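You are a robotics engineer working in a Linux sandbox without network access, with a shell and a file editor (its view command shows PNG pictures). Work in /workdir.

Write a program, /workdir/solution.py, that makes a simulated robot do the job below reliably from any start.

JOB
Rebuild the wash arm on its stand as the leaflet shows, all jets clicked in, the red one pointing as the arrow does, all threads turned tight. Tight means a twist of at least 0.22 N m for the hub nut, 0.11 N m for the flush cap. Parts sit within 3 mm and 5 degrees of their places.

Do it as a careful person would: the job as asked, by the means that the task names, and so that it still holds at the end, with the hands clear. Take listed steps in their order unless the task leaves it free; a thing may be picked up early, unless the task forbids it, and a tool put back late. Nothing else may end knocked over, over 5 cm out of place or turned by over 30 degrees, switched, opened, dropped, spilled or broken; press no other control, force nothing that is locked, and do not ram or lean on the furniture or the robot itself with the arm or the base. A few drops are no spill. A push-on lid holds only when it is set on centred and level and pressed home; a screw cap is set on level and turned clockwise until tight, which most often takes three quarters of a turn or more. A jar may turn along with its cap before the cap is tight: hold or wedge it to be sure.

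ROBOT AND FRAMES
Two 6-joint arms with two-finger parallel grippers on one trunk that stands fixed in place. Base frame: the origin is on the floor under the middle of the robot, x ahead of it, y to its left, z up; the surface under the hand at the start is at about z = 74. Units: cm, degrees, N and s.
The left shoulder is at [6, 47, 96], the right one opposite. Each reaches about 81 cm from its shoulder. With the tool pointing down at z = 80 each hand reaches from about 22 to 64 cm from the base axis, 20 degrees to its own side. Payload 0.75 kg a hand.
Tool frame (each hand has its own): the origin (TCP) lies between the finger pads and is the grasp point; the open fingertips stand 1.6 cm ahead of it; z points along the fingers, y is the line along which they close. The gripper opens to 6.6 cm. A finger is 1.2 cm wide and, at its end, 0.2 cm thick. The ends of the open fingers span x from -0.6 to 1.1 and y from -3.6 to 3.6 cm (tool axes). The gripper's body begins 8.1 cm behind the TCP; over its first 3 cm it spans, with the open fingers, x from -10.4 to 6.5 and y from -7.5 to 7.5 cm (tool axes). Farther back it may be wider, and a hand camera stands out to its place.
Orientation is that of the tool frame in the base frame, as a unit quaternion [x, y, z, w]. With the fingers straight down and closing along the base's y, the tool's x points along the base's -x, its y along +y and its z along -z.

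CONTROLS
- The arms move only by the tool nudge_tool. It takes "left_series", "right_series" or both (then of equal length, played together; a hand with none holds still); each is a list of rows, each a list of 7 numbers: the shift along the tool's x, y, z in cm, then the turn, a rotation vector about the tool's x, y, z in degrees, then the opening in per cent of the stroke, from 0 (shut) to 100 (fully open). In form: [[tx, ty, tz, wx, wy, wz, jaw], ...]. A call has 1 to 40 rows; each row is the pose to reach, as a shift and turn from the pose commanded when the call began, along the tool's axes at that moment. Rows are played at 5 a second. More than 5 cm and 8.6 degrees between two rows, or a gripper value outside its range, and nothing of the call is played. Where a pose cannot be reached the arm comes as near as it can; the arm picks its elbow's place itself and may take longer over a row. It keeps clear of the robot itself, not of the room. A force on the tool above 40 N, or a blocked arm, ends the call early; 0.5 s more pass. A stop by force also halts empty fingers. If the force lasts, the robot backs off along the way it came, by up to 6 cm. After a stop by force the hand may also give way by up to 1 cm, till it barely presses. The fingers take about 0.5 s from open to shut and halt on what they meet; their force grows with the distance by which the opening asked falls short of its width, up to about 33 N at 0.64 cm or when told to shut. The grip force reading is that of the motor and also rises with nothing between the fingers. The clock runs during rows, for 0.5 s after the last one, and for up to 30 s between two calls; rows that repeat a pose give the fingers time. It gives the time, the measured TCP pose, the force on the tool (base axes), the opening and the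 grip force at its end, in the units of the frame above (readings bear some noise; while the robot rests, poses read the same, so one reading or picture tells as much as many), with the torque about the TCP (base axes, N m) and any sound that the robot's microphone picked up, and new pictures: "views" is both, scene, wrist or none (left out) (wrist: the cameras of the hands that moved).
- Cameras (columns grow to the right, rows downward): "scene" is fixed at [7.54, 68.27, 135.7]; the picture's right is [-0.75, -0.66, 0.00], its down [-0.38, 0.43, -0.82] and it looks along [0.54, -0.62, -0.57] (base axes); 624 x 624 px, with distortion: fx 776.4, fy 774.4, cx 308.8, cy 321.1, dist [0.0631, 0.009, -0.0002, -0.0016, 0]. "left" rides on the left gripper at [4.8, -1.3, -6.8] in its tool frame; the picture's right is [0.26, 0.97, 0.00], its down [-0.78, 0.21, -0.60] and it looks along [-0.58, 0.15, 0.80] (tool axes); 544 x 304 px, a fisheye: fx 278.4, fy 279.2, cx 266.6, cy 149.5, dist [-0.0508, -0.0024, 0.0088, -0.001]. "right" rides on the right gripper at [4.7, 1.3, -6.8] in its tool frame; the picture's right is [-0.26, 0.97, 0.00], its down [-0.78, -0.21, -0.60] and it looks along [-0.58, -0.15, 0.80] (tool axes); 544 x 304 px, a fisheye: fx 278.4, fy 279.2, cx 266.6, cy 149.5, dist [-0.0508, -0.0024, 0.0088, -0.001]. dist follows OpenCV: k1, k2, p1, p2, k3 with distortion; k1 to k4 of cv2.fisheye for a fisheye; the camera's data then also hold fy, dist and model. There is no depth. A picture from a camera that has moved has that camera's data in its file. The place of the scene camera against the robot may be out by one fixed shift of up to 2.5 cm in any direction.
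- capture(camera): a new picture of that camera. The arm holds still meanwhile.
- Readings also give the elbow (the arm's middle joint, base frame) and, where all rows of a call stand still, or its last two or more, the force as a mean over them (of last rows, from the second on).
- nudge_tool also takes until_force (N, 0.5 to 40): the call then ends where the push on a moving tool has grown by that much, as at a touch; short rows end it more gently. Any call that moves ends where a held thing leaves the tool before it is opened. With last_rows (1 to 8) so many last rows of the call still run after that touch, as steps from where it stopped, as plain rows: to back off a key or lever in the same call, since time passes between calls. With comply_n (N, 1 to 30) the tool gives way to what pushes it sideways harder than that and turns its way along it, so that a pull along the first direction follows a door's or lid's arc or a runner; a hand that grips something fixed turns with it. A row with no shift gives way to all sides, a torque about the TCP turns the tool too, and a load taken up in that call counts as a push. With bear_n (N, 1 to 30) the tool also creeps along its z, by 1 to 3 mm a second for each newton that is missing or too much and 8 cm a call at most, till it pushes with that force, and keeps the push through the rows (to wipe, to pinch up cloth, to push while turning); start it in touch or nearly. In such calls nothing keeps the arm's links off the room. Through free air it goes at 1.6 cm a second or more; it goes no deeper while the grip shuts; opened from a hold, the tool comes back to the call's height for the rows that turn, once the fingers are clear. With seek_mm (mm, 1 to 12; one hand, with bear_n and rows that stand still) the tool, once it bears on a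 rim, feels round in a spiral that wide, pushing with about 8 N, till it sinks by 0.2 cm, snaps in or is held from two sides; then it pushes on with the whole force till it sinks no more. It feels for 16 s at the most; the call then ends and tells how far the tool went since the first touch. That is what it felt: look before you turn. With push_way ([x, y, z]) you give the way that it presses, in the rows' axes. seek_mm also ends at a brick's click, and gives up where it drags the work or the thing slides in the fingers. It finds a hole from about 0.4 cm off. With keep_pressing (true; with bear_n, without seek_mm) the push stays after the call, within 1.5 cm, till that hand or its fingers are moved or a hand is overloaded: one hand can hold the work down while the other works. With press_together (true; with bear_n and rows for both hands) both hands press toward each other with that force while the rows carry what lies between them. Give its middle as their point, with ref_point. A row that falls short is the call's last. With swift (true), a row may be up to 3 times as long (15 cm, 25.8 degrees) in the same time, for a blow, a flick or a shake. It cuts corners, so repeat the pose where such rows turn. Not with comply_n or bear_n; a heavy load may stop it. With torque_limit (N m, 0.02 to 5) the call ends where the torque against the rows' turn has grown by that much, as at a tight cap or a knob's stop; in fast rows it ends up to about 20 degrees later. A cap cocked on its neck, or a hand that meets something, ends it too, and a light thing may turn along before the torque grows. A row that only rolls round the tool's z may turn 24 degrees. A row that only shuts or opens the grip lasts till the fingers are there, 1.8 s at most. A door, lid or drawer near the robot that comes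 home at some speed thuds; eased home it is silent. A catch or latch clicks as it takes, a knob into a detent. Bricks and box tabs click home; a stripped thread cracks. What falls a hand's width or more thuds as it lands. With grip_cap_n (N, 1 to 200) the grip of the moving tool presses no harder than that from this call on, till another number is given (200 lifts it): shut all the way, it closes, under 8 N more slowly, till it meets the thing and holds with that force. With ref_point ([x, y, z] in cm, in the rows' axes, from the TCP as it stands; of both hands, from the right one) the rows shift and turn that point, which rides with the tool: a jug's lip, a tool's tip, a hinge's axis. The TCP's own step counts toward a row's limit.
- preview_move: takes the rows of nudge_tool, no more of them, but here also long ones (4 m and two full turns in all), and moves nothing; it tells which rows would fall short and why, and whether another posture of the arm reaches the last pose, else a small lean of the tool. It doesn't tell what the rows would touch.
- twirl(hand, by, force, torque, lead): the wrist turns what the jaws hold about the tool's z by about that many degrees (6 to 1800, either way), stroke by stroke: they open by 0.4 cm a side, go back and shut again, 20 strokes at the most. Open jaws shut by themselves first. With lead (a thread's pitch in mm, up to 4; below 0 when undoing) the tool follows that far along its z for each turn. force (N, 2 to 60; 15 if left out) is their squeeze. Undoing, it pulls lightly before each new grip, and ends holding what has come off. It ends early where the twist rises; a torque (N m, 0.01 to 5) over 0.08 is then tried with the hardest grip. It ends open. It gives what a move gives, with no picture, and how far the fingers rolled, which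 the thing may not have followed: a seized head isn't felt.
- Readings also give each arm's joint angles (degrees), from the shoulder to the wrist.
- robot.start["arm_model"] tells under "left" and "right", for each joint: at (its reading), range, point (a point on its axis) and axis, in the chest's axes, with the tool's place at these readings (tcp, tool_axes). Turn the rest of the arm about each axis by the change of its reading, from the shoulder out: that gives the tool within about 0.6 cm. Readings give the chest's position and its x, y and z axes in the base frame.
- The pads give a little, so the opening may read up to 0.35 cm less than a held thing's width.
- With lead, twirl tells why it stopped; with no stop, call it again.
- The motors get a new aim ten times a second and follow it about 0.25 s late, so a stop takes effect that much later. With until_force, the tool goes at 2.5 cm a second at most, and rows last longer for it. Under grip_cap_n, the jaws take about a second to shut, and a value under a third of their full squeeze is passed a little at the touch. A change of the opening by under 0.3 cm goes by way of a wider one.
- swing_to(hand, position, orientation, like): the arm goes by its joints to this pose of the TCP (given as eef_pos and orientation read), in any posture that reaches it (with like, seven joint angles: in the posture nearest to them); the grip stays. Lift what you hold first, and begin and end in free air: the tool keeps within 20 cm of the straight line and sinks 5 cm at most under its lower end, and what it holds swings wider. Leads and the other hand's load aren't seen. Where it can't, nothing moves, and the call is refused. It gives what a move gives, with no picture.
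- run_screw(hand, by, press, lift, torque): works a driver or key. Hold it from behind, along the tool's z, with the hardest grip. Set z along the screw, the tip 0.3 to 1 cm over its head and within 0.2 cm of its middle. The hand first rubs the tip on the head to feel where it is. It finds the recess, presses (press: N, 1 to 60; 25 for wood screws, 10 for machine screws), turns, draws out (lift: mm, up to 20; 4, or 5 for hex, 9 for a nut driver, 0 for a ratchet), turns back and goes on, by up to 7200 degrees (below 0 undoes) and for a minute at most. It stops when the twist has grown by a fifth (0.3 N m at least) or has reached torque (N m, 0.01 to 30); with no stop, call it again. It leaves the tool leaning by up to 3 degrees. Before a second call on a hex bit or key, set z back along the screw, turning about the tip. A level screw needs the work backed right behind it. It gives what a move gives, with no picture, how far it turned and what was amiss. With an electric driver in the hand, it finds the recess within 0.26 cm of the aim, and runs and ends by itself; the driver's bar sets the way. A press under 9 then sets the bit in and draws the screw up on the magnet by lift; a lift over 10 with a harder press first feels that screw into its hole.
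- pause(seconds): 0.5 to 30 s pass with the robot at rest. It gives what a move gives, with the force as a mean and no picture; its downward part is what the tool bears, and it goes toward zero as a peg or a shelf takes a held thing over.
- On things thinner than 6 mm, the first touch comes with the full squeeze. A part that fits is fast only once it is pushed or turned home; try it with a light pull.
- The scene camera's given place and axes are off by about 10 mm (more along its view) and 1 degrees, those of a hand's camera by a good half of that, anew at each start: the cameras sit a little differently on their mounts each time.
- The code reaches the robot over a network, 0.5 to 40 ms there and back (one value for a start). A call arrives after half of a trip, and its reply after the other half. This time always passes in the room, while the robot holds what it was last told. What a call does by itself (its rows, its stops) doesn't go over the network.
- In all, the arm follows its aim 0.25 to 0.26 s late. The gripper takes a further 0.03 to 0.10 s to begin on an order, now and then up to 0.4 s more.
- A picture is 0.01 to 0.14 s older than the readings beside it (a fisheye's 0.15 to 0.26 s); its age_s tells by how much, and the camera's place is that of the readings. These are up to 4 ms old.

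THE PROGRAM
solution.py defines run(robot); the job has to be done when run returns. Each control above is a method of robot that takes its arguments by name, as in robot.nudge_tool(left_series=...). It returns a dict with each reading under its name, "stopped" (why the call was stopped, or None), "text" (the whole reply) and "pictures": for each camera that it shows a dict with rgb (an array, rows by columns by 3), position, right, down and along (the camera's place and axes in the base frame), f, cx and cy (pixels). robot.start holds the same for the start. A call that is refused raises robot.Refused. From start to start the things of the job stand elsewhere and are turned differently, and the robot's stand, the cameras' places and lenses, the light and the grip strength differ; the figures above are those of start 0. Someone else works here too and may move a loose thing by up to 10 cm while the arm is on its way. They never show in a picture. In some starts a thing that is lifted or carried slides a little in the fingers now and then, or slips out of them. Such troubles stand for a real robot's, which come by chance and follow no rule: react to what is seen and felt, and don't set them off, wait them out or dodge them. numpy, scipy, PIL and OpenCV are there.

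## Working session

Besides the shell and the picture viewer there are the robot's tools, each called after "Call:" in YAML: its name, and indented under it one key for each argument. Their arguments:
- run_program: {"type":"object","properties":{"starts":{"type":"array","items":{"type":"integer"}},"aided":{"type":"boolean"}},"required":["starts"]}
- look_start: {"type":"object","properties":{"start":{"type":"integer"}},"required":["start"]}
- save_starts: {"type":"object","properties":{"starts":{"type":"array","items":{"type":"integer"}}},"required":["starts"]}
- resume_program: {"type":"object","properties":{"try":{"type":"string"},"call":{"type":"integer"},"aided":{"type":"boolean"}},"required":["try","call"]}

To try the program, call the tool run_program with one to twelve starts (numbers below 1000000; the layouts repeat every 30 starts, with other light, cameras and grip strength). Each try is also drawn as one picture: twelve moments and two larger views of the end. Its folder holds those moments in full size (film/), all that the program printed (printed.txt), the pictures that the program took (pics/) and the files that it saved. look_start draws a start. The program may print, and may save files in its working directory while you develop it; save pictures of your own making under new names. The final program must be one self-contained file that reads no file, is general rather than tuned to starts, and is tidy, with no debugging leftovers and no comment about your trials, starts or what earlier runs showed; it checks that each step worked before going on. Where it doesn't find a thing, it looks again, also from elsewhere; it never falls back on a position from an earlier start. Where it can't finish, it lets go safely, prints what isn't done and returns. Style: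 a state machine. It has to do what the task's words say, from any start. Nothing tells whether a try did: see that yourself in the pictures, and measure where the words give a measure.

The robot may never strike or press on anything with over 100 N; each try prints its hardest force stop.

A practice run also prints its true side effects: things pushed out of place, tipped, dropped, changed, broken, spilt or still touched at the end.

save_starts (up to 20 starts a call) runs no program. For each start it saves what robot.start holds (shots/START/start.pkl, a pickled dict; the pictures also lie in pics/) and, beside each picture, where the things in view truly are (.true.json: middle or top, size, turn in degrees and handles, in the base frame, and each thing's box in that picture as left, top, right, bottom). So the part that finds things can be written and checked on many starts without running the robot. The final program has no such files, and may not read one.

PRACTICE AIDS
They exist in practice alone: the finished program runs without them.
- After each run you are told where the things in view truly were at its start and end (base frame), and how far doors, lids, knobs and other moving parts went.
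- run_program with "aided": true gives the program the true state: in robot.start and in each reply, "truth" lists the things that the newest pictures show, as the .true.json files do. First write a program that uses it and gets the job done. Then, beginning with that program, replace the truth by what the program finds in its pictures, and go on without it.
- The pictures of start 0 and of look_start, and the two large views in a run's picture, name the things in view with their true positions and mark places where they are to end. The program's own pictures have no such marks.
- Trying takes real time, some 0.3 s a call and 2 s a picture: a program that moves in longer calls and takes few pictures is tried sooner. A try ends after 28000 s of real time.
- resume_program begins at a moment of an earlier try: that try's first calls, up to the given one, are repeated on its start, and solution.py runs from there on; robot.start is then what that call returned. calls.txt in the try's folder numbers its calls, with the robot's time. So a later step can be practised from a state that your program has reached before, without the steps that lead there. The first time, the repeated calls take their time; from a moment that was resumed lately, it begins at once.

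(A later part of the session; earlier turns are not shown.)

```bash
cd /workdir && wc -l src/*.py && cat src/a_base.py src/c_arm.py
```

```text
   173 src/a_base.py
   142 src/b_camera.py
   195 src/c_arm.py
   195 src/d_shapes.py
   308 src/e_fit.py
   258 src/f_find.py
   315 src/g_plan.py
   549 src/h_job.py
  2135 total
"""Rebuilds the wash arm on its stand, in the order of the leaflet.

The hand cameras survey the counter, and the same pictures calibrate both arms. Things are
located by fitting the outlines of their shapes to the edges in the pictures. A state machine
then brings the stand within reach and fits one part after the other. Units: cm, degrees, N, s.
"""
import itertools
import math
from collections import Counter, namedtuple

import cv2
import numpy as np
from scipy import ndimage
from scipy.linalg import block_diag
from scipy.spatial import cKDTree
from scipy.spatial.transform import Rotation

# ---------------------------------------------------------------- geometry

X, Y, Z = np.eye(3)
TABLE = 74.0
DOWN = np.diag([-1.0, 1.0, -1.0])


class Trouble(Exception):
    """A step has not worked; the state machine looks again and retries."""


def norm(v):
    return float(np.linalg.norm(v))


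def turn(vector):
    """Rotation matrix of a rotation vector."""
    return cv2.Rodrigues(np.radians(np.asarray(vector, float)))[0]


def turn_of(matrix):
    """Rotation vector of a rotation matrix."""
    return np.degrees(cv2.Rodrigues(np.ascontiguousarray(matrix))[0].ravel())


def wrap(angle):
    return (angle + 180.0) % 360.0 - 180.0


def heading(v):
    return math.degrees(math.atan2(v[1], v[0]))


def angle_between(a, b):
    return math.degrees(math.acos(min(1.0, max(-1.0, float(a @ b)))))


def swing(a, b):
    """The shortest rotation that takes the direction a to the direction b."""
    axis = np.cross(a, b)
    return turn(axis / max(norm(axis), 1e-9) * angle_between(a, b))


class Pose:
    """A frame: its origin p and its axes, the columns of R."""

    def __init__(self, p=(0, 0, 0), R=None):
        self.p = np.array(p, float)
        self.R = np.eye(3) if R is None else R

    def __matmul__(self, other):
        return Pose(self.p + self.R @ other.p, self.R @ other.R)

    def __add__(self, shift):
        return Pose(self.p + shift, self.R)

    def inverse(self):
        return Pose(-self.p @ self.R, self.R.T)

    def place(self, points):
        return np.asarray(points) @ self.R.T + self.p

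    def local(self, points):
        return (np.asarray(points) - self.p) @ self.R

    def turned(self, R, about):
        return Pose(about + R @ (self.p - about), R @ self.R)

    @property
    def yaw(self):
        return heading(self.R[:, 0])

    @property
    def tilt(self):
        return angle_between(self.R[:, 2], Z)


def flat(x, y, yaw=0.0, z=TABLE):
    return Pose((x, y, z), turn(Z * yaw))


# ---------------------------------------------------------------- arm model

SIGN = {"left": 1.0, "right": -1.0}
UPPER_ARM, FOREARM, HAND = np.array([5.955, 0.0, 30.0]), 30.0, 19.97
JOINT_AXES = (Z, Y, Y, Z, Y, Z)
JOINT_LOW = np.array([-170.0, -95.0, 22.0, -100.0, 18.0, -168.0])
JOINT_HIGH = np.array([170.0, 68.0, 160.0, 100.0, 118.0, 168.0])
STIFFNESS = np.array([43.0, 265.0, 227.0, 10.0, 37.0, 10.0])    # N m per radian
REST_OFFSET = np.array([0.0, -0.9, 0.0, 0.0, -0.4, 0.0])        # command less reading, mid-friction
SLIDING_BAND = np.array([0.07, 0.9, 0.3, 0.05, 0.1, 0.1])
STICKING_BAND = np.array([0.3, 1.3, 1.0, 0.5, 0.7, 0.5])
RUN_UP = np.array([0.6, 2.6, 1.6, 1.0, 1.2, 1.0])
LEAST_TURN = np.array([0.22, 0.0, 1.0, 0.4, 0.0, 0.4])
STROKE = 6.6

# An arm's errors: joint zeros, joint flex, place of the shoulder, place of the camera.
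ZERO, FLEX, BASE_TURN, BASE_SHIFT, EYE_SHIFT, EYE_TURN = (
    slice(0, 6), slice(6, 10), slice(10, 13), slice(13, 16), slice(16, 19), slice(19, 22))
ERROR_SPREAD = np.array([1, 0.6, 0.6, 3, 2, 3] + [0.05, 0.1, 0.4, 0.5] + [0.35] * 3 + [0.4] * 3
                        + [0.55] * 3 + [0.4] * 3)


def shoulder(side):
    return np.array([6.0, 47.0 * SIGN[side], 96.0])


def forward(side, q):
    """The tool's pose, and a point and the direction of each joint's axis."""
    p, R, points, axes = shoulder(side), np.eye(3), [], []
    for angle, axis, link in zip(q, JOINT_AXES, (0 * Z, UPPER_ARM, FOREARM * Z, 0 * Z, 0 * Z, HAND * Z)):
        R = R @ turn(axis * angle)
        points.append(p)
        axes.append(R @ axis)
        p = p + R @ link
    return Pose(p, R), np.array(points), np.array(axes)


def backward(side, tool):
    """Joint angles for a tool pose; the arm is stretched out where the pose is too far."""
    wrist = tool.p - tool.R[:, 2] * HAND - shoulder(side)
    upper, offset = norm(UPPER_ARM), math.atan2(UPPER_ARM[0], UPPER_ARM[2])
    cosine = min(1.0, max(-1.0, (wrist @ wrist - upper ** 2 - FOREARM ** 2) / (2 * upper * FOREARM)))
    bend = math.acos(cosine)
    lean = (math.atan2(math.hypot(wrist[0], wrist[1]), wrist[2])
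            - math.atan2(FOREARM * math.sin(bend), upper + FOREARM * cosine))
    M = (turn(Z * heading(wrist)) @ turn(Y * math.degrees(lean + bend))).T @ tool.R
    return np.degrees([math.atan2(wrist[1], wrist[0]), lean - offset, bend + offset,
                       math.atan2(M[1, 2], M[0, 2]), math.acos(min(1.0, M[2, 2])),
                       math.atan2(M[2, 1], -M[2, 0])])


def weight_torques(side, q):
    """Torques of the links' weight on the shoulder, the elbow and the first two wrist joints."""
    tool, points, axes = forward(side, q)
    centres = np.array([points[1:3].mean(0), points[2:4].mean(0), points[4] + tool.R[:, 2] * 7])
    loads = np.array([[0.8, 0.7, 0.9], [0, 0.7, 0.9], [0, 0, 0.9], [0, 0, 0.9]]) * 0.098
    levers = loads @ centres - loads.sum(1)[:, None] * points[1:5]
    return levers[:, 0] * axes[1:5, 1] - levers[:, 1] * axes[1:5, 0]


def camera_mount(side, errors=None):
    """The hand camera in the tool's frame."""
    s = -SIGN[side]
    u, _, v = np.linalg.svd([[-0.2555 * s, -0.776, -0.5767], [0.9668, -0.205 * s, -0.1523 * s],
                             [0.0, -0.5965, 0.8026]])
    mount = Pose((4.79, 1.25 * s, -6.79), u @ v)
    if errors is None:
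        return mount
    return Pose(mount.p + errors[EYE_SHIFT], turn(errors[EYE_TURN]) @ mount.R)


def true_tool(side, errors, q):
    """Where the tool really is at these joint readings."""
    q = q + errors[ZERO] + np.r_[0, errors[FLEX] * weight_torques(side, q), 0]
    return forward(side, q)[0].turned(turn(errors[BASE_TURN]), shoulder(side)) + errors[BASE_SHIFT]


# ---------------------------------------------------------------- arm control

TRAVEL_HEIGHT = TABLE + 15.0


def downward(yaw, pitch=0.0, roll=0.0):
    """Fingers down, the camera looking toward yaw; with pitch the fingers lean that way too."""
    return turn(Z * yaw) @ turn(-Y * pitch) @ turn(X * roll) @ DOWN


def way_out(tool):
    """The direction nearest to straight up that doesn't move the fingers sideways."""
    up = Z - tool.R[:, 1] * tool.R[2, 1]
    return up / norm(up)


class Arm:
    """One arm, moved in the calibrated frame, with its joints' friction allowed for."""

    def __init__(self, robot, side):
        self.robot, self.side = robot, side
        self.errors = np.zeros(len(ERROR_SPREAD))
        self.expected, self.sureness = self.errors.copy(), np.diag(ERROR_SPREAD ** -2.0)
        self.offset = REST_OFFSET.copy()
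        self.snapped = False
        self.read(robot.start)
        self.command = self.q.copy()
        self.opening = self.width

    def read(self, reply):
        def value(name):
            return reply[f"{self.side}_{name}"]
        self.q = backward(self.side, Pose(value("eef_pos"), Rotation.from_quat(value("orientation")).as_matrix()))
        self.width = value("gripper_width")
        self.twist = value("wrist_torque")[2]
        heard = "".join(line for line in reply["text"].splitlines() if line.startswith("heard"))
        if "snap" in heard or "pop" in heard:
            self.snapped = heard.rfind("snap") > heard.rfind("pop")

    @property
    def tool(self):
        return true_tool(self.side, self.errors, self.q)

    def distance(self, point):
        return norm((point - shoulder(self.side))[:2])

    def bearing(self, point):
        return heading(point - shoulder(self.side))

    def joints(self, tool):
        """The readings at which the tool really has this pose."""
        return self.corrected(tool, backward(self.side, tool))

    def corrected(self, tool, ideal):
        q = ideal - self.errors[ZERO]
        for _ in range(2):
            q = q + wrap(ideal - backward(self.side, true_tool(self.side, self.errors, q)))
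        return q

    def leeway(self, tool):
        """How far the joints are from their limits at this pose; below 0 it is out of reach."""
        q = backward(self.side, tool) - self.errors[ZERO]
        return float(np.minimum(q - JOINT_LOW, JOINT_HIGH - q).min())

    def play(self, commands, opening=None, **options):
        """Sends joint commands as rows. Gives the reason for a stop, if there was one."""
        if opening is not None:
            self.opening = opening
        jaw = min(100.0, 100.0 * self.opening / STROKE)
        path = [self.command]
        for q in commands:
            a, b = forward(self.side, path[-1])[0], forward(self.side, q)[0]
            rows = 1 + int(max(norm(a.p - b.p) / 4.5, norm(turn_of(a.R.T @ b.R)) / 8.1))
            path += list(np.linspace(path[-1], q, rows + 1)[1:])
        while len(path) > 1:
            origin = forward(self.side, path[0])[0].inverse()
            steps = [origin @ forward(self.side, q)[0] for q in path[1:41]]
            rows = [[round(float(v), 4) for v in (*s.p, *turn_of(s.R), jaw)] for s in steps]
            reply = self.robot.nudge_tool(**{f"{self.side}_series": rows}, **options)
            path = path[len(rows):]
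            self.command = path[0]
            self.read(reply)
            if reply["stopped"] or "out of reach" in reply["text"]:
                self.command = self.q.copy()
                return reply["stopped"] or "out of reach"
        return None

    def run(self, commands, opening=None):
        stopped = self.play(commands, opening)
        if stopped:
            raise Trouble(f"the {self.side} arm was stopped: {stopped}")

    def resync(self):
        """In free air the command lies within the joints' friction of the readings."""
        self.command = self.q + REST_OFFSET + np.clip(self.command - self.q - REST_OFFSET, -STICKING_BAND, STICKING_BAND)
        self.offset = (self.offset + REST_OFFSET) / 2

    def follow(self, path, opening=None, relax=True):
        """Goes through joint readings, leading each joint by its friction."""
        commands, last = [], self.q
        for q in path:
            commands.append(q + self.offset + SLIDING_BAND * np.clip((q - last) / 0.05, -1, 1))
            last = q
        self.run(commands + [commands[-1]] * 2 + [last + self.offset] * relax, opening)

    def line(self, start, goal, step):
        """Readings along a straight line of the TCP, the wrist's joints turning evenly."""
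        a, b = backward(self.side, start), backward(self.side, goal)
        rows = 1 + int(max(norm(goal.p - start.p) / step, abs(b - a).max() / 6.5))
        return [self.joints(Pose(start.p + (goal.p - start.p) * t, forward(self.side, a + (b - a) * t)[0].R))
                for t in np.arange(1, rows + 1) / rows]

    def go(self, *goals, opening=None, step=3.0, relax=True):
        path, start = [], self.tool
        for goal in goals:
            path += self.line(start, goal, step)
            start = goal
        self.follow(path, opening, relax)

    def reachable(self, tool):
        """The pose, drawn toward the shoulder as far as the arm's length demands."""
        inward = -turn(Z * self.bearing(tool.p))[:, 0]
        while backward(self.side, tool)[2] < JOINT_LOW[2] + 3:
            tool = tool + inward * 0.3
        return tool

    def travel(self, goal, opening=None, height=TRAVEL_HEIGHT):
        """Goes up, across and down to a pose in free air."""
        start = self.tool
        over = [self.reachable(t + Z * max(0.0, height - t.p[2])) for t in (start, goal)]
        self.go(*over, goal, opening=opening, step=4.0)
        self.resync()

    def descent(self, goal):
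        """The readings at a pose, and the way that each joint turns as the tool sinks there."""
        q = self.joints(goal)
        way = np.where(self.joints(goal + -0.5 * Z) - q < -0.02, -1.0, 1.0)
        return q, way, [q + self.offset + way * (SLIDING_BAND - RUN_UP * k) for k in (1, 1, 0.5, 0.2)]

    def land(self, goal, tolerance=0.08, tries=4):
        """Comes down exactly on a pose: each try has the same run-up and corrects the last one's error."""
        for attempt in range(tries):
            q, way, run_up = self.descent(goal)
            self.run(run_up + [q + self.offset + way * SLIDING_BAND] * 2)
            self.offset = self.offset + np.clip(q - self.q, -1, 1) * (0.35 if attempt else 0.7)
            miss = goal.p - self.tool.p
            if norm(miss[:2]) < tolerance and abs(miss[2]) < 1.8 * tolerance:
                break

    def sink(self, goal):
        """Goes on down from where it has landed; where it meets something, it leans on it lightly.

        Joints with too little to turn would stick, so they stand still and the others make up for them.
        """
        change = self.joints(goal) - self.q
        still = abs(change) < LEAST_TURN
        tool, points, axes = forward(self.side, self.q + change)
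        slopes = np.radians(np.cross(axes, tool.place(Z * (FINGERTIP + 0.5)) - points))
        moving = slopes * ~still[:, None]
        change = change * ~still + np.linalg.solve(moving @ moving.T + 0.005 * np.eye(6), moving @ (change * still @ slopes))
        lead = np.where(still, (self.command - self.q + self.offset) / 2, self.offset + np.sign(change) * SLIDING_BAND)
        shares = np.r_[np.linspace(0, 1, 3 + int(norm(goal.p - self.tool.p) / 1.0))[1:], 1]
        self.run([self.q + lead + change * share for share in shares])

    def pushing(self, q, force):
        """The command under which the tool pushes with a force at these readings."""
        tool, points, axes = forward(self.side, q)
        bend = np.degrees(np.cross(axes, tool.p - points) @ force / 100 / STIFFNESS)
        return q + self.offset + bend + np.clip(bend / 0.1, -1, 1) * SLIDING_BAND

    def press(self, force, rows=3):
        self.run([self.pushing(self.q, -force * Z)] * rows)

    def relax(self):
        """Takes off any push."""
        self.run([self.q + self.offset] * 2)

    def withdraw(self, rise=4.0):
        """Draws the fingers up, away from what lies between them."""
        self.go(self.reachable(self.tool + way_out(self.tool) * rise), step=1.0)
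        self.resync()

    def grip(self, opening):
        self.run([self.command] * 3, opening)

    def look(self):
        self.read(self.robot.pause(seconds=0.5))
        return View(self, self.robot.capture(camera=self.side)["pictures"][self.side])

    def park(self):
        home = Pose((28, 50 * SIGN[self.side], TABLE + 23), DOWN)
        if norm(self.tool.p - home.p) > 4:
            self.travel(home, STROKE, TRAVEL_HEIGHT + 3)
```

```bash
cd /workdir && cat src/g_plan.py
```

```text
# ---------------------------------------------------------------- planning

# A part's place in the stand's frame: the height of its underside there, and where it first meets its guide.
Seat = namedtuple("Seat", "kind carrier x height entry")
DECK, SPINDLE_TIP = 6.05, 9.35
SEATS = [Seat(BUSH, STAND, 0, 3.36, SPINDLE_TIP),
         Seat(WASH_ARM, STAND, 0, 4.18, SPINDLE_TIP),
         Seat(WASHER, STAND, 0, 7.05, SPINDLE_TIP),
         Seat(NUT, STAND, 0, 7.85, SPINDLE_TIP),
         *[Seat(CAP, WASH_ARM, x, DECK, 7.65) for x in (-STUD_X, STUD_X)],
         *[Seat(JET, WASH_ARM, x, 5.3, DECK) for x in HOLE_X[:-1]],
         Seat(DRIVE_JET, WASH_ARM, HOLE_X[-1], 5.3, DECK)]

# How a thing is gripped: heights on its axis, best first; how far the fingertips pass that point; its radius
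# there; how far the hand may lean from its axis while fitting it; and the tilt from which it rights itself.
Grip = namedtuple("Grip", "heights beyond radius lean rights")
GRIPS = {JET: Grip((1.45, 1.25, 1.7), 0.3, 0.77, 15, 0), DRIVE_JET: Grip((1.45, 1.2, 1.7, 0.9), 0.3, 0.77, 15, 0),
         CAP: Grip((1.1, 1.5), 0.5, 1.31, 0, 22), NUT: Grip((1.0, 1.4), 0.5, 1.62, 0, 30),
         WASHER: Grip((0.4, 0.5, 0.6), 0.2, 1.52, 20, 30), BUSH: Grip((1.8, 2.2), 0.5, 0.78, 5, 35),
         WASH_ARM: Grip((1.6, 2.2, 2.65), 0.6, 2.17, 35, 0), STAND: Grip((2.3, 2.6), 0.6, 1.96, 0, 0)}
LEANS = np.r_[0:41:5, 42.5, 45:81:5, 90, 105, 120, 130, 135, 137.5]
UPRIGHT_REACH, ROLL_RANGE, LEAST_GAP = 57.5, 150.0, 0.15

# A thread's pitch, and the twist to which it is tightened: the job's figure, plus friction and a margin.
Thread = namedtuple("Thread", "pitch twist")
THREADS = {NUT: Thread(0.15, 0.42), CAP: Thread(0.15, 0.28)}

# The gripper's body and the camera's housing, as boxes in the tool's frame.
HAND_BOXES = np.array([[(-10.4, -7.5, -20.0), (6.5, 7.5, -8.1)], [(2.5, -3.8, -9.0), (6.4, 3.8, -5.5)],
                       [(2.5, -3.8, -9.0), (7.8, 3.8, -7.2)]])
HAND_CORNERS = np.array([(box[i, 0], box[j, 1], box[k, 2]) for box in HAND_BOXES for i, j, k in np.ndindex(2, 2, 2)])

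# lean is the angle between the fingers and the thing's axis; held is the thing's pose in the tool's frame.
Grasp = namedtuple("Grasp", "arm tool held opening lean cost")


def lean_of(tool):
    return angle_between(tool.R[:, 2], -Z)


def over_counter(tool, opening):
    """How far the hand stays over the counter; the fingertips may all but touch it."""
    tips = np.vstack([finger_corners(opening, sign, FINGER[:, 0]).reshape(-1, 3) for sign in (1, -1)])
    return min(tool.place(tips)[:, 2].min() - TABLE + 0.33, tool.place(HAND_CORNERS)[:, 2].min() - TABLE - 0.3)


def clearance(tool, narrow, wide, points):
    """How far the hand stays from the points and the counter while its jaws are between two openings."""
    gap = over_counter(tool, wide)
    points = tool.local(points[abs(points[:, :2] - tool.p[:2]).max(1) < 20])
    if len(points):
        x, y, behind = points[:, 0], abs(points[:, 1]), FINGERTIP - points[:, 2]
        x0, x1, y0, y1 = (np.interp(behind, FINGER[:, 0], FINGER[:, k]) for k in range(1, 5))
        fingers = np.max([x0 - x, x - x1, narrow / 2 + y0 - y, y - wide / 2 - y1, -behind], 0)
        body = min(np.maximum(low - points, points - high).max(1).min() for low, high in HAND_BOXES)
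        gap = min(gap, (fingers - 0.04 * np.maximum(behind, 0)).min(), body - 0.4)
    return gap


def clearance_from_above(tool, narrow, wide, points):
    gap = clearance(tool, narrow, wide, points)
    if gap < LEAST_GAP:
        return gap
    return min(gap, *[clearance(tool + way_out(tool) * rise, narrow, wide, points) for rise in (1, 2.5, 5)])


def strain(arm, tool, rise):
    """What speaks against working at this pose and up to rise above it; infinite where the arm can't."""
    leeway = min(arm.leeway(tool), arm.leeway(tool + Z * rise) + 1.5)
    corners = tool.place(HAND_CORNERS)
    from_trunk = min(corners[:, 0].min() - 10, tool.place(-HAND * Z)[0] - 17)
    if leeway < 1.5 or from_trunk < 0:
        return math.inf
    toward_leaflet = (corners[:, 0] - 66 - 0.5 * (corners[:, 2] - TABLE)).max()
    return (0.7 * max(0.0, 10 - leeway) + 6 * max(0.0, 4 - leeway) + 2 * max(0.0, 4 - from_trunk)
            + 3 * max(0.0, toward_leaflet))


def crowding(gap):
    return math.inf if gap < LEAST_GAP else 25 * max(0.0, 0.4 - gap) + 2 * max(0.0, 1.5 - gap)


def cloud_of(things):
    return np.vstack([thing.cloud for thing in things] + [np.zeros((0, 3))])


def grasps(arm, thing, others, leans, spins=range(0, 360, 10)):
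    """The ways in which an arm can grip a thing with the given leans, best first."""
    grip, ideas = GRIPS[thing.kind], []
    for lean in leans:
        for spin in spins:
            R = thing.pose.R @ turn(Z * spin) @ turn(Y * lean) @ DOWN
            if -R[2, 2] > 0.6 and abs(R[2, 1]) < 0.55:
                for rank, height in enumerate(grip.heights):
                    tool = Pose(thing.pose.place(Z * height) - R @ [PAD_MIDDLE, 0, FINGERTIP - grip.beyond], R)
                    cost = 0.25 * lean_of(tool) + 25 * abs(R[2, 1]) + 4 * rank + strain(arm, tool, 3.5)
                    if cost == math.inf:
                        break
                    ideas.append((cost, tool, lean, height))
    points, ready = cloud_of(others if ideas else []), []
    beyond = np.hypot(*thing.kind.cloud[:, :2].T) - grip.radius
    own = thing.cloud[(beyond > 0.15) | (beyond < -1.3)]
    for cost, tool, lean, height in sorted(ideas, key=lambda idea: idea[0]):
        while ready and ready[0].cost <= cost:
            yield ready.pop(0)
        for play in (0.85, 0.45):
            opening = 2 * (grip.radius + play)
            extra = crowding(clearance_from_above(tool, 2 * grip.radius, opening + 0.2, np.r_[points, own]))
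            if extra < math.inf:
                grasp = Grasp(arm, tool, tool.inverse() @ thing.pose, opening, lean, cost + extra + 10 * (0.85 - play))
                ready = sorted(ready + [grasp], key=lambda g: g.cost)
                break
    yield from ready


def set_down(arm, kind, held, poses, others, rise, extra=lambda tool: 0.0):
    """The best tool pose that puts a held thing at one of these poses, with its cost."""
    tools = [pose @ held.inverse() for pose in poses]
    ideas = sorted([(strain(arm, tool, rise) + extra(tool), k) for k, tool in enumerate(tools)])
    best, points, width = (math.inf, None), cloud_of(others), 2 * GRIPS[kind].radius
    for cost, k in ideas:
        if cost >= best[0]:
            break
        short = np.clip(0.2 - over_counter(tools[k], width + 1.0), 0, 0.5)
        cost += 40 * short + crowding(clearance_from_above(tools[k] + Z * short, width, width + 1.0, points))
        best = min(best, (cost, tools[k]), key=lambda option: option[0])
    return best


def seat_poses(seat, stand):
    """The poses that the leaflet allows a part on its seat."""
    spins = {DRIVE_JET: [0], WASH_ARM: [0, 180]}.get(seat.kind, range(0, 360, 10))
    return [stand @ flat(seat.x, 0, spin, seat.height) for spin in spins]


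def swept(arm, start, goal):
    """Tool poses on the shortest turn between two poses; None where the arm can't follow them."""
    rotation = turn_of(goal.R @ start.R.T)
    steps = 1 + int(max(norm(rotation) / 20, norm(goal.p - start.p) / 8))
    path = [arm.reachable(Pose(start.p + (goal.p - start.p) * t, turn(rotation * t) @ start.R))
            for t in np.arange(steps + 1) / steps]
    jumps = np.diff([backward(arm.side, tool) for tool in path], axis=0)
    return path if min(map(arm.leeway, path)) > 0 and abs(jumps).max() < 70 else None


def fitting(arm, seat, stand, held, others, start):
    """The best tool pose in which a held part sits on its seat, with its cost."""
    rise = seat.entry - seat.height + 3.5

    def extra(tool):
        if seat.kind is WASH_ARM and swept(arm, start + Z * 10, tool + Z * 10) is None:
            return math.inf
        roll = backward(arm.side, tool)[5]
        return 0.1 * abs(roll + ROLL_RANGE) if seat.kind in THREADS else 0.02 * abs(roll - backward(arm.side, start)[5])
    return set_down(arm, seat.kind, held, seat_poses(seat, stand), others, rise, extra)


def plan_fit(arms, thing, seat, stand, others):
    """A grasp that takes a part straight to its seat, or None."""
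    most, best = GRIPS[thing.kind].lean, (math.inf, None)
    place = stand.place([seat.x, 0, 0])
    for arm in arms:
        for size in LEANS[LEANS <= most]:
            if arm.distance(place) < 60 + 20 * math.sin(math.radians(size)) and size < best[0]:
                for grasp in itertools.islice(grasps(arm, thing, others, {size, -size}), 24):
                    if size + grasp.cost >= best[0]:
                        break
                    cost = size + grasp.cost + fitting(arm, seat, stand, grasp.held, others, grasp.tool)[0]
                    best = min(best, (cost, grasp), key=lambda option: option[0])
    return best[1]


def free_spots(arms, taken_points, near, farther=0.0):
    """Bare places on the counter that one of these arms reaches upright, best first."""
    grid = np.stack(np.meshgrid(np.arange(25, 60, 1.5), np.arange(-57, 57, 1.5)), -1).reshape(-1, 2)
    gap = cKDTree(taken_points[:, :2]).query(grid)[0]
    reach = np.min([np.linalg.norm(grid - shoulder(arm.side)[:2], axis=1) for arm in arms], 0)
    cost = -np.minimum(gap, 7) + 0.3 * np.maximum(reach - 50, 0) + 0.06 * np.linalg.norm(grid - near[:2], axis=1)
    spots = []
    for k in np.argsort(cost):
        if gap[k] > 3.5 and 32 < reach[k] < UPRIGHT_REACH + farther and all(norm(grid[k] - spot) > 4 for spot in spots):
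            spots.append(grid[k])
    return spots


def on_counter(kind, R):
    """The pose of a part with these axes that touches the counter under its middle, at the origin."""
    return Pose(-(R @ kind.middle) * [1, 1, 0] - Z * (kind.cloud @ R[2]).min(), R)


def beds(arms, kind, spots, others):
    """Spots with headings at which a part that lies on its side can be gripped so as to stand it up, best first."""
    lying, headings, found = on_counter(kind, turn(Y * 90) @ turn(Z * 20)), range(0, 360, 12), []
    for spot in spots:
        costs = np.full((2, len(headings)), math.inf)
        for (way, (lean, spin)), (k, yaw), arm in itertools.product(enumerate(((-50, -20), (42.5, 160))),
                                                                    enumerate(headings), arms):
            if arm.distance(np.r_[spot, 0]) < 70:
                for grasp in itertools.islice(grasps(arm, Thing(kind, flat(*spot, yaw) @ lying), others, [lean], [spin]), 1):
                    costs[way, k] = min(costs[way, k], grasp.cost)
        costs = np.minimum(costs, 80)
        costs = (2 * costs + np.roll(costs, 1, 1) + np.roll(costs, -1, 1)).min(0) / 4
        found += [(costs[k], (*spot, headings[k])) for k in np.argsort(costs)[:3] if costs[k] < 60]
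    return [bed for _, bed in sorted(found)]


def resting(kind, held, spot):
    """The poses in which a held part can be left at a spot: upright, or on its side if the spot has a heading."""
    if len(spot) == 2:
        pointing = held.R[2]
        lean = angle_between(pointing, -Z)
        R = turn(turn_of(swing(pointing, -Z)) * np.clip(lean - 35, 0, GRIPS[kind].rights) / max(lean, 1.0))
        return [flat(*spot, yaw) @ on_counter(kind, R) for yaw in range(0, 360, 20)]
    across = np.cross(held.R[:, 2], Y)
    R = swing(held.R.T @ (across * -np.sign(across[2] + 1e-9) / norm(across)), Z)
    return [flat(*spot[:2], spot[2] - heading(R[:, 2])) @ on_counter(kind, R)]


def stowing(arm, kind, held, spots, others):
    """The best pose in which to leave a held part at one of the spots, with its cost."""
    best, rank = (math.inf, None), 0.0
    for spot in spots:
        poses = resting(kind, held, spot)
        lean = lean_of(poses[0] @ held.inverse())
        if lean > 55 or rank > min(8, best[0] - 0.3 * lean):
            break
        if arm.distance(poses[0].p) < 59.5 + 20 * math.sin(math.radians(lean)):
            cost, tool = set_down(arm, kind, held, poses, others, 3.5)
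            if cost + rank + 0.3 * lean < best[0]:
                best = cost + rank + 0.3 * lean, tool @ held
            rank += 1.0 if len(spot) == 2 else 0.25
    return best


def plan_rest(arms, thing, spots, others):
    """A grasp by which a part can be left at one of the spots, or None."""
    best, upright = (math.inf, None), all(len(spot) == 2 for spot in spots)
    sizes = LEANS[LEANS <= 50 + GRIPS[thing.kind].rights] if upright else LEANS[LEANS >= 40]
    for arm, size, sign in itertools.product(arms, sizes, (1, -1)):
        for grasp in itertools.islice(grasps(arm, thing, others, [sign * size]), 2 if size or sign > 0 else 0):
            if grasp.cost < best[0]:
                cost = grasp.cost + stowing(arm, thing.kind, grasp.held, spots, others)[0]
                best = min(best, (cost, grasp), key=lambda option: option[0])
    return best[1]


def viewpoint(arm, point, azimuth, distance, points):
    """A tool pose from which the camera looks at a point from about that side, or None."""
    ray = -camera_mount(arm.side).p
    ideas = []
    for aside, pitch, farther in itertools.product((0, -20, 20, -40, 40), (0, -12, 12, 25), (0, 4, 8)):
        R = downward(azimuth + aside, pitch)
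        tool = Pose(point - R @ ray * ((distance + farther) / norm(ray) - 1), R)
        ideas.append((abs(aside) / 4 + abs(pitch) / 3 + farther + strain(arm, tool, 0), tool))
    return next((tool for cost, tool in sorted(ideas, key=lambda idea: idea[0])
                 if cost < math.inf and clearance_from_above(tool, 0, STROKE, points) > 2), None)


def footprint(pose, length, width):
    """Points that cover a rectangle on the counter."""
    x, y = np.meshgrid(*[np.linspace(-half, half, 2 + int(half)) for half in (length, width)])
    return pose.place(np.c_[x.ravel(), y.ravel(), 0 * x.ravel()])


def plan_drag(arms, stand, seats, things):
    """The shift of the stand that brings the seats within reach, and the ground that it needs for that."""
    shifts = np.array(list(itertools.product(range(-32, 9), range(-20, 21), [0])), float)
    cost = 0.4 * np.linalg.norm(shifts, axis=1)
    for seat in seats:
        places = stand.pose.place([seat.x, 0, 0]) + shifts
        beyond = [np.linalg.norm((places - shoulder(arm.side))[:, :2], axis=1) - UPRIGHT_REACH for arm in arms]
        parts = [thing.middle for thing in things if thing.kind is seat.kind]
        own = beyond[np.argmin([sum(map(arm.distance, parts)) for arm in arms])]
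        nearest, give = np.min(beyond, 0), 18 * math.sin(math.radians(GRIPS[seat.kind].lean))
        by_other = np.where(nearest > give / 2, 500 if seat is seats[0] else 100, 500 if seat.kind is WASH_ARM else 8)
        cost += np.where(own < give, 0.7 * np.maximum(own + 1.5, 0), by_other + np.maximum(nearest + 1.5, 0))
    plate, bar = footprint(stand.pose, 11, 4.5), footprint(stand.pose, 16, 1.6)
    cost += 1000 * (plate[:, 0].min() + shifts[:, 0] < COUNTER[0, 0])
    fixed = cKDTree(np.r_[cloud_of([thing for thing in things if thing.kind not in PARTS])[:, :2], [(0, 0)]])
    least_gap = min(1.5, fixed.query(plate[:, :2])[0].min() - 0.2)
    best = (math.inf, None, None)
    for k in np.argsort(cost):
        if cost[k] >= best[0]:
            break
        total, ground = cost[k], bar + shifts[k]
        if shifts[k].any():
            path = np.vstack([plate + shifts[k] * t for t in np.linspace(0, 1, 2 + int(norm(shifts[k]) / 1.5))])
            gap = fixed.query(path[:, :2], distance_upper_bound=3)[0].min()
            total, ground = total + 3 + (2000 if gap < least_gap else 3 * max(0.0, 2.5 - gap)), np.r_[ground, path]
        best = min(best, (total + 8 * len(in_the_way(things, ground)), shifts[k], ground), key=lambda option: option[0])
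    return best[1:]


def plan_haul(arms, stand, grip_on, shift, others):
    """A grasp by which the stand can be drawn along the shift, or as much of it as can be; or None."""
    points = cloud_of([thing for thing in others if abs(stand.pose.local(thing.middle)[1]) > 2])
    for share in (1.0, 0.7, 0.4):
        best = (math.inf, None)
        for arm, size in itertools.product(arms, LEANS[LEANS <= 45]):
            for grasp in itertools.islice(grasps(arm, grip_on, others, {size, -size}), 6):
                if grasp.cost < best[0]:
                    path = [grasp.tool + shift * t for t in np.linspace(0, share, 6)[1:]]
                    cost = grasp.cost + max(strain(arm, tool, 3.5) + crowding(clearance(tool, 0, STROKE, points) - 0.5)
                                            for tool in path)
                    best = min(best, (cost, grasp), key=lambda option: option[0])
        if best[1]:
            return best[1], shift * share
    return None, shift


def in_the_way(things, ground):
    return [thing for thing in things
            if thing.kind in PARTS and np.hypot(*(ground - thing.middle)[:, :2].T).min() < 2.0 + thing.kind.radius]
```

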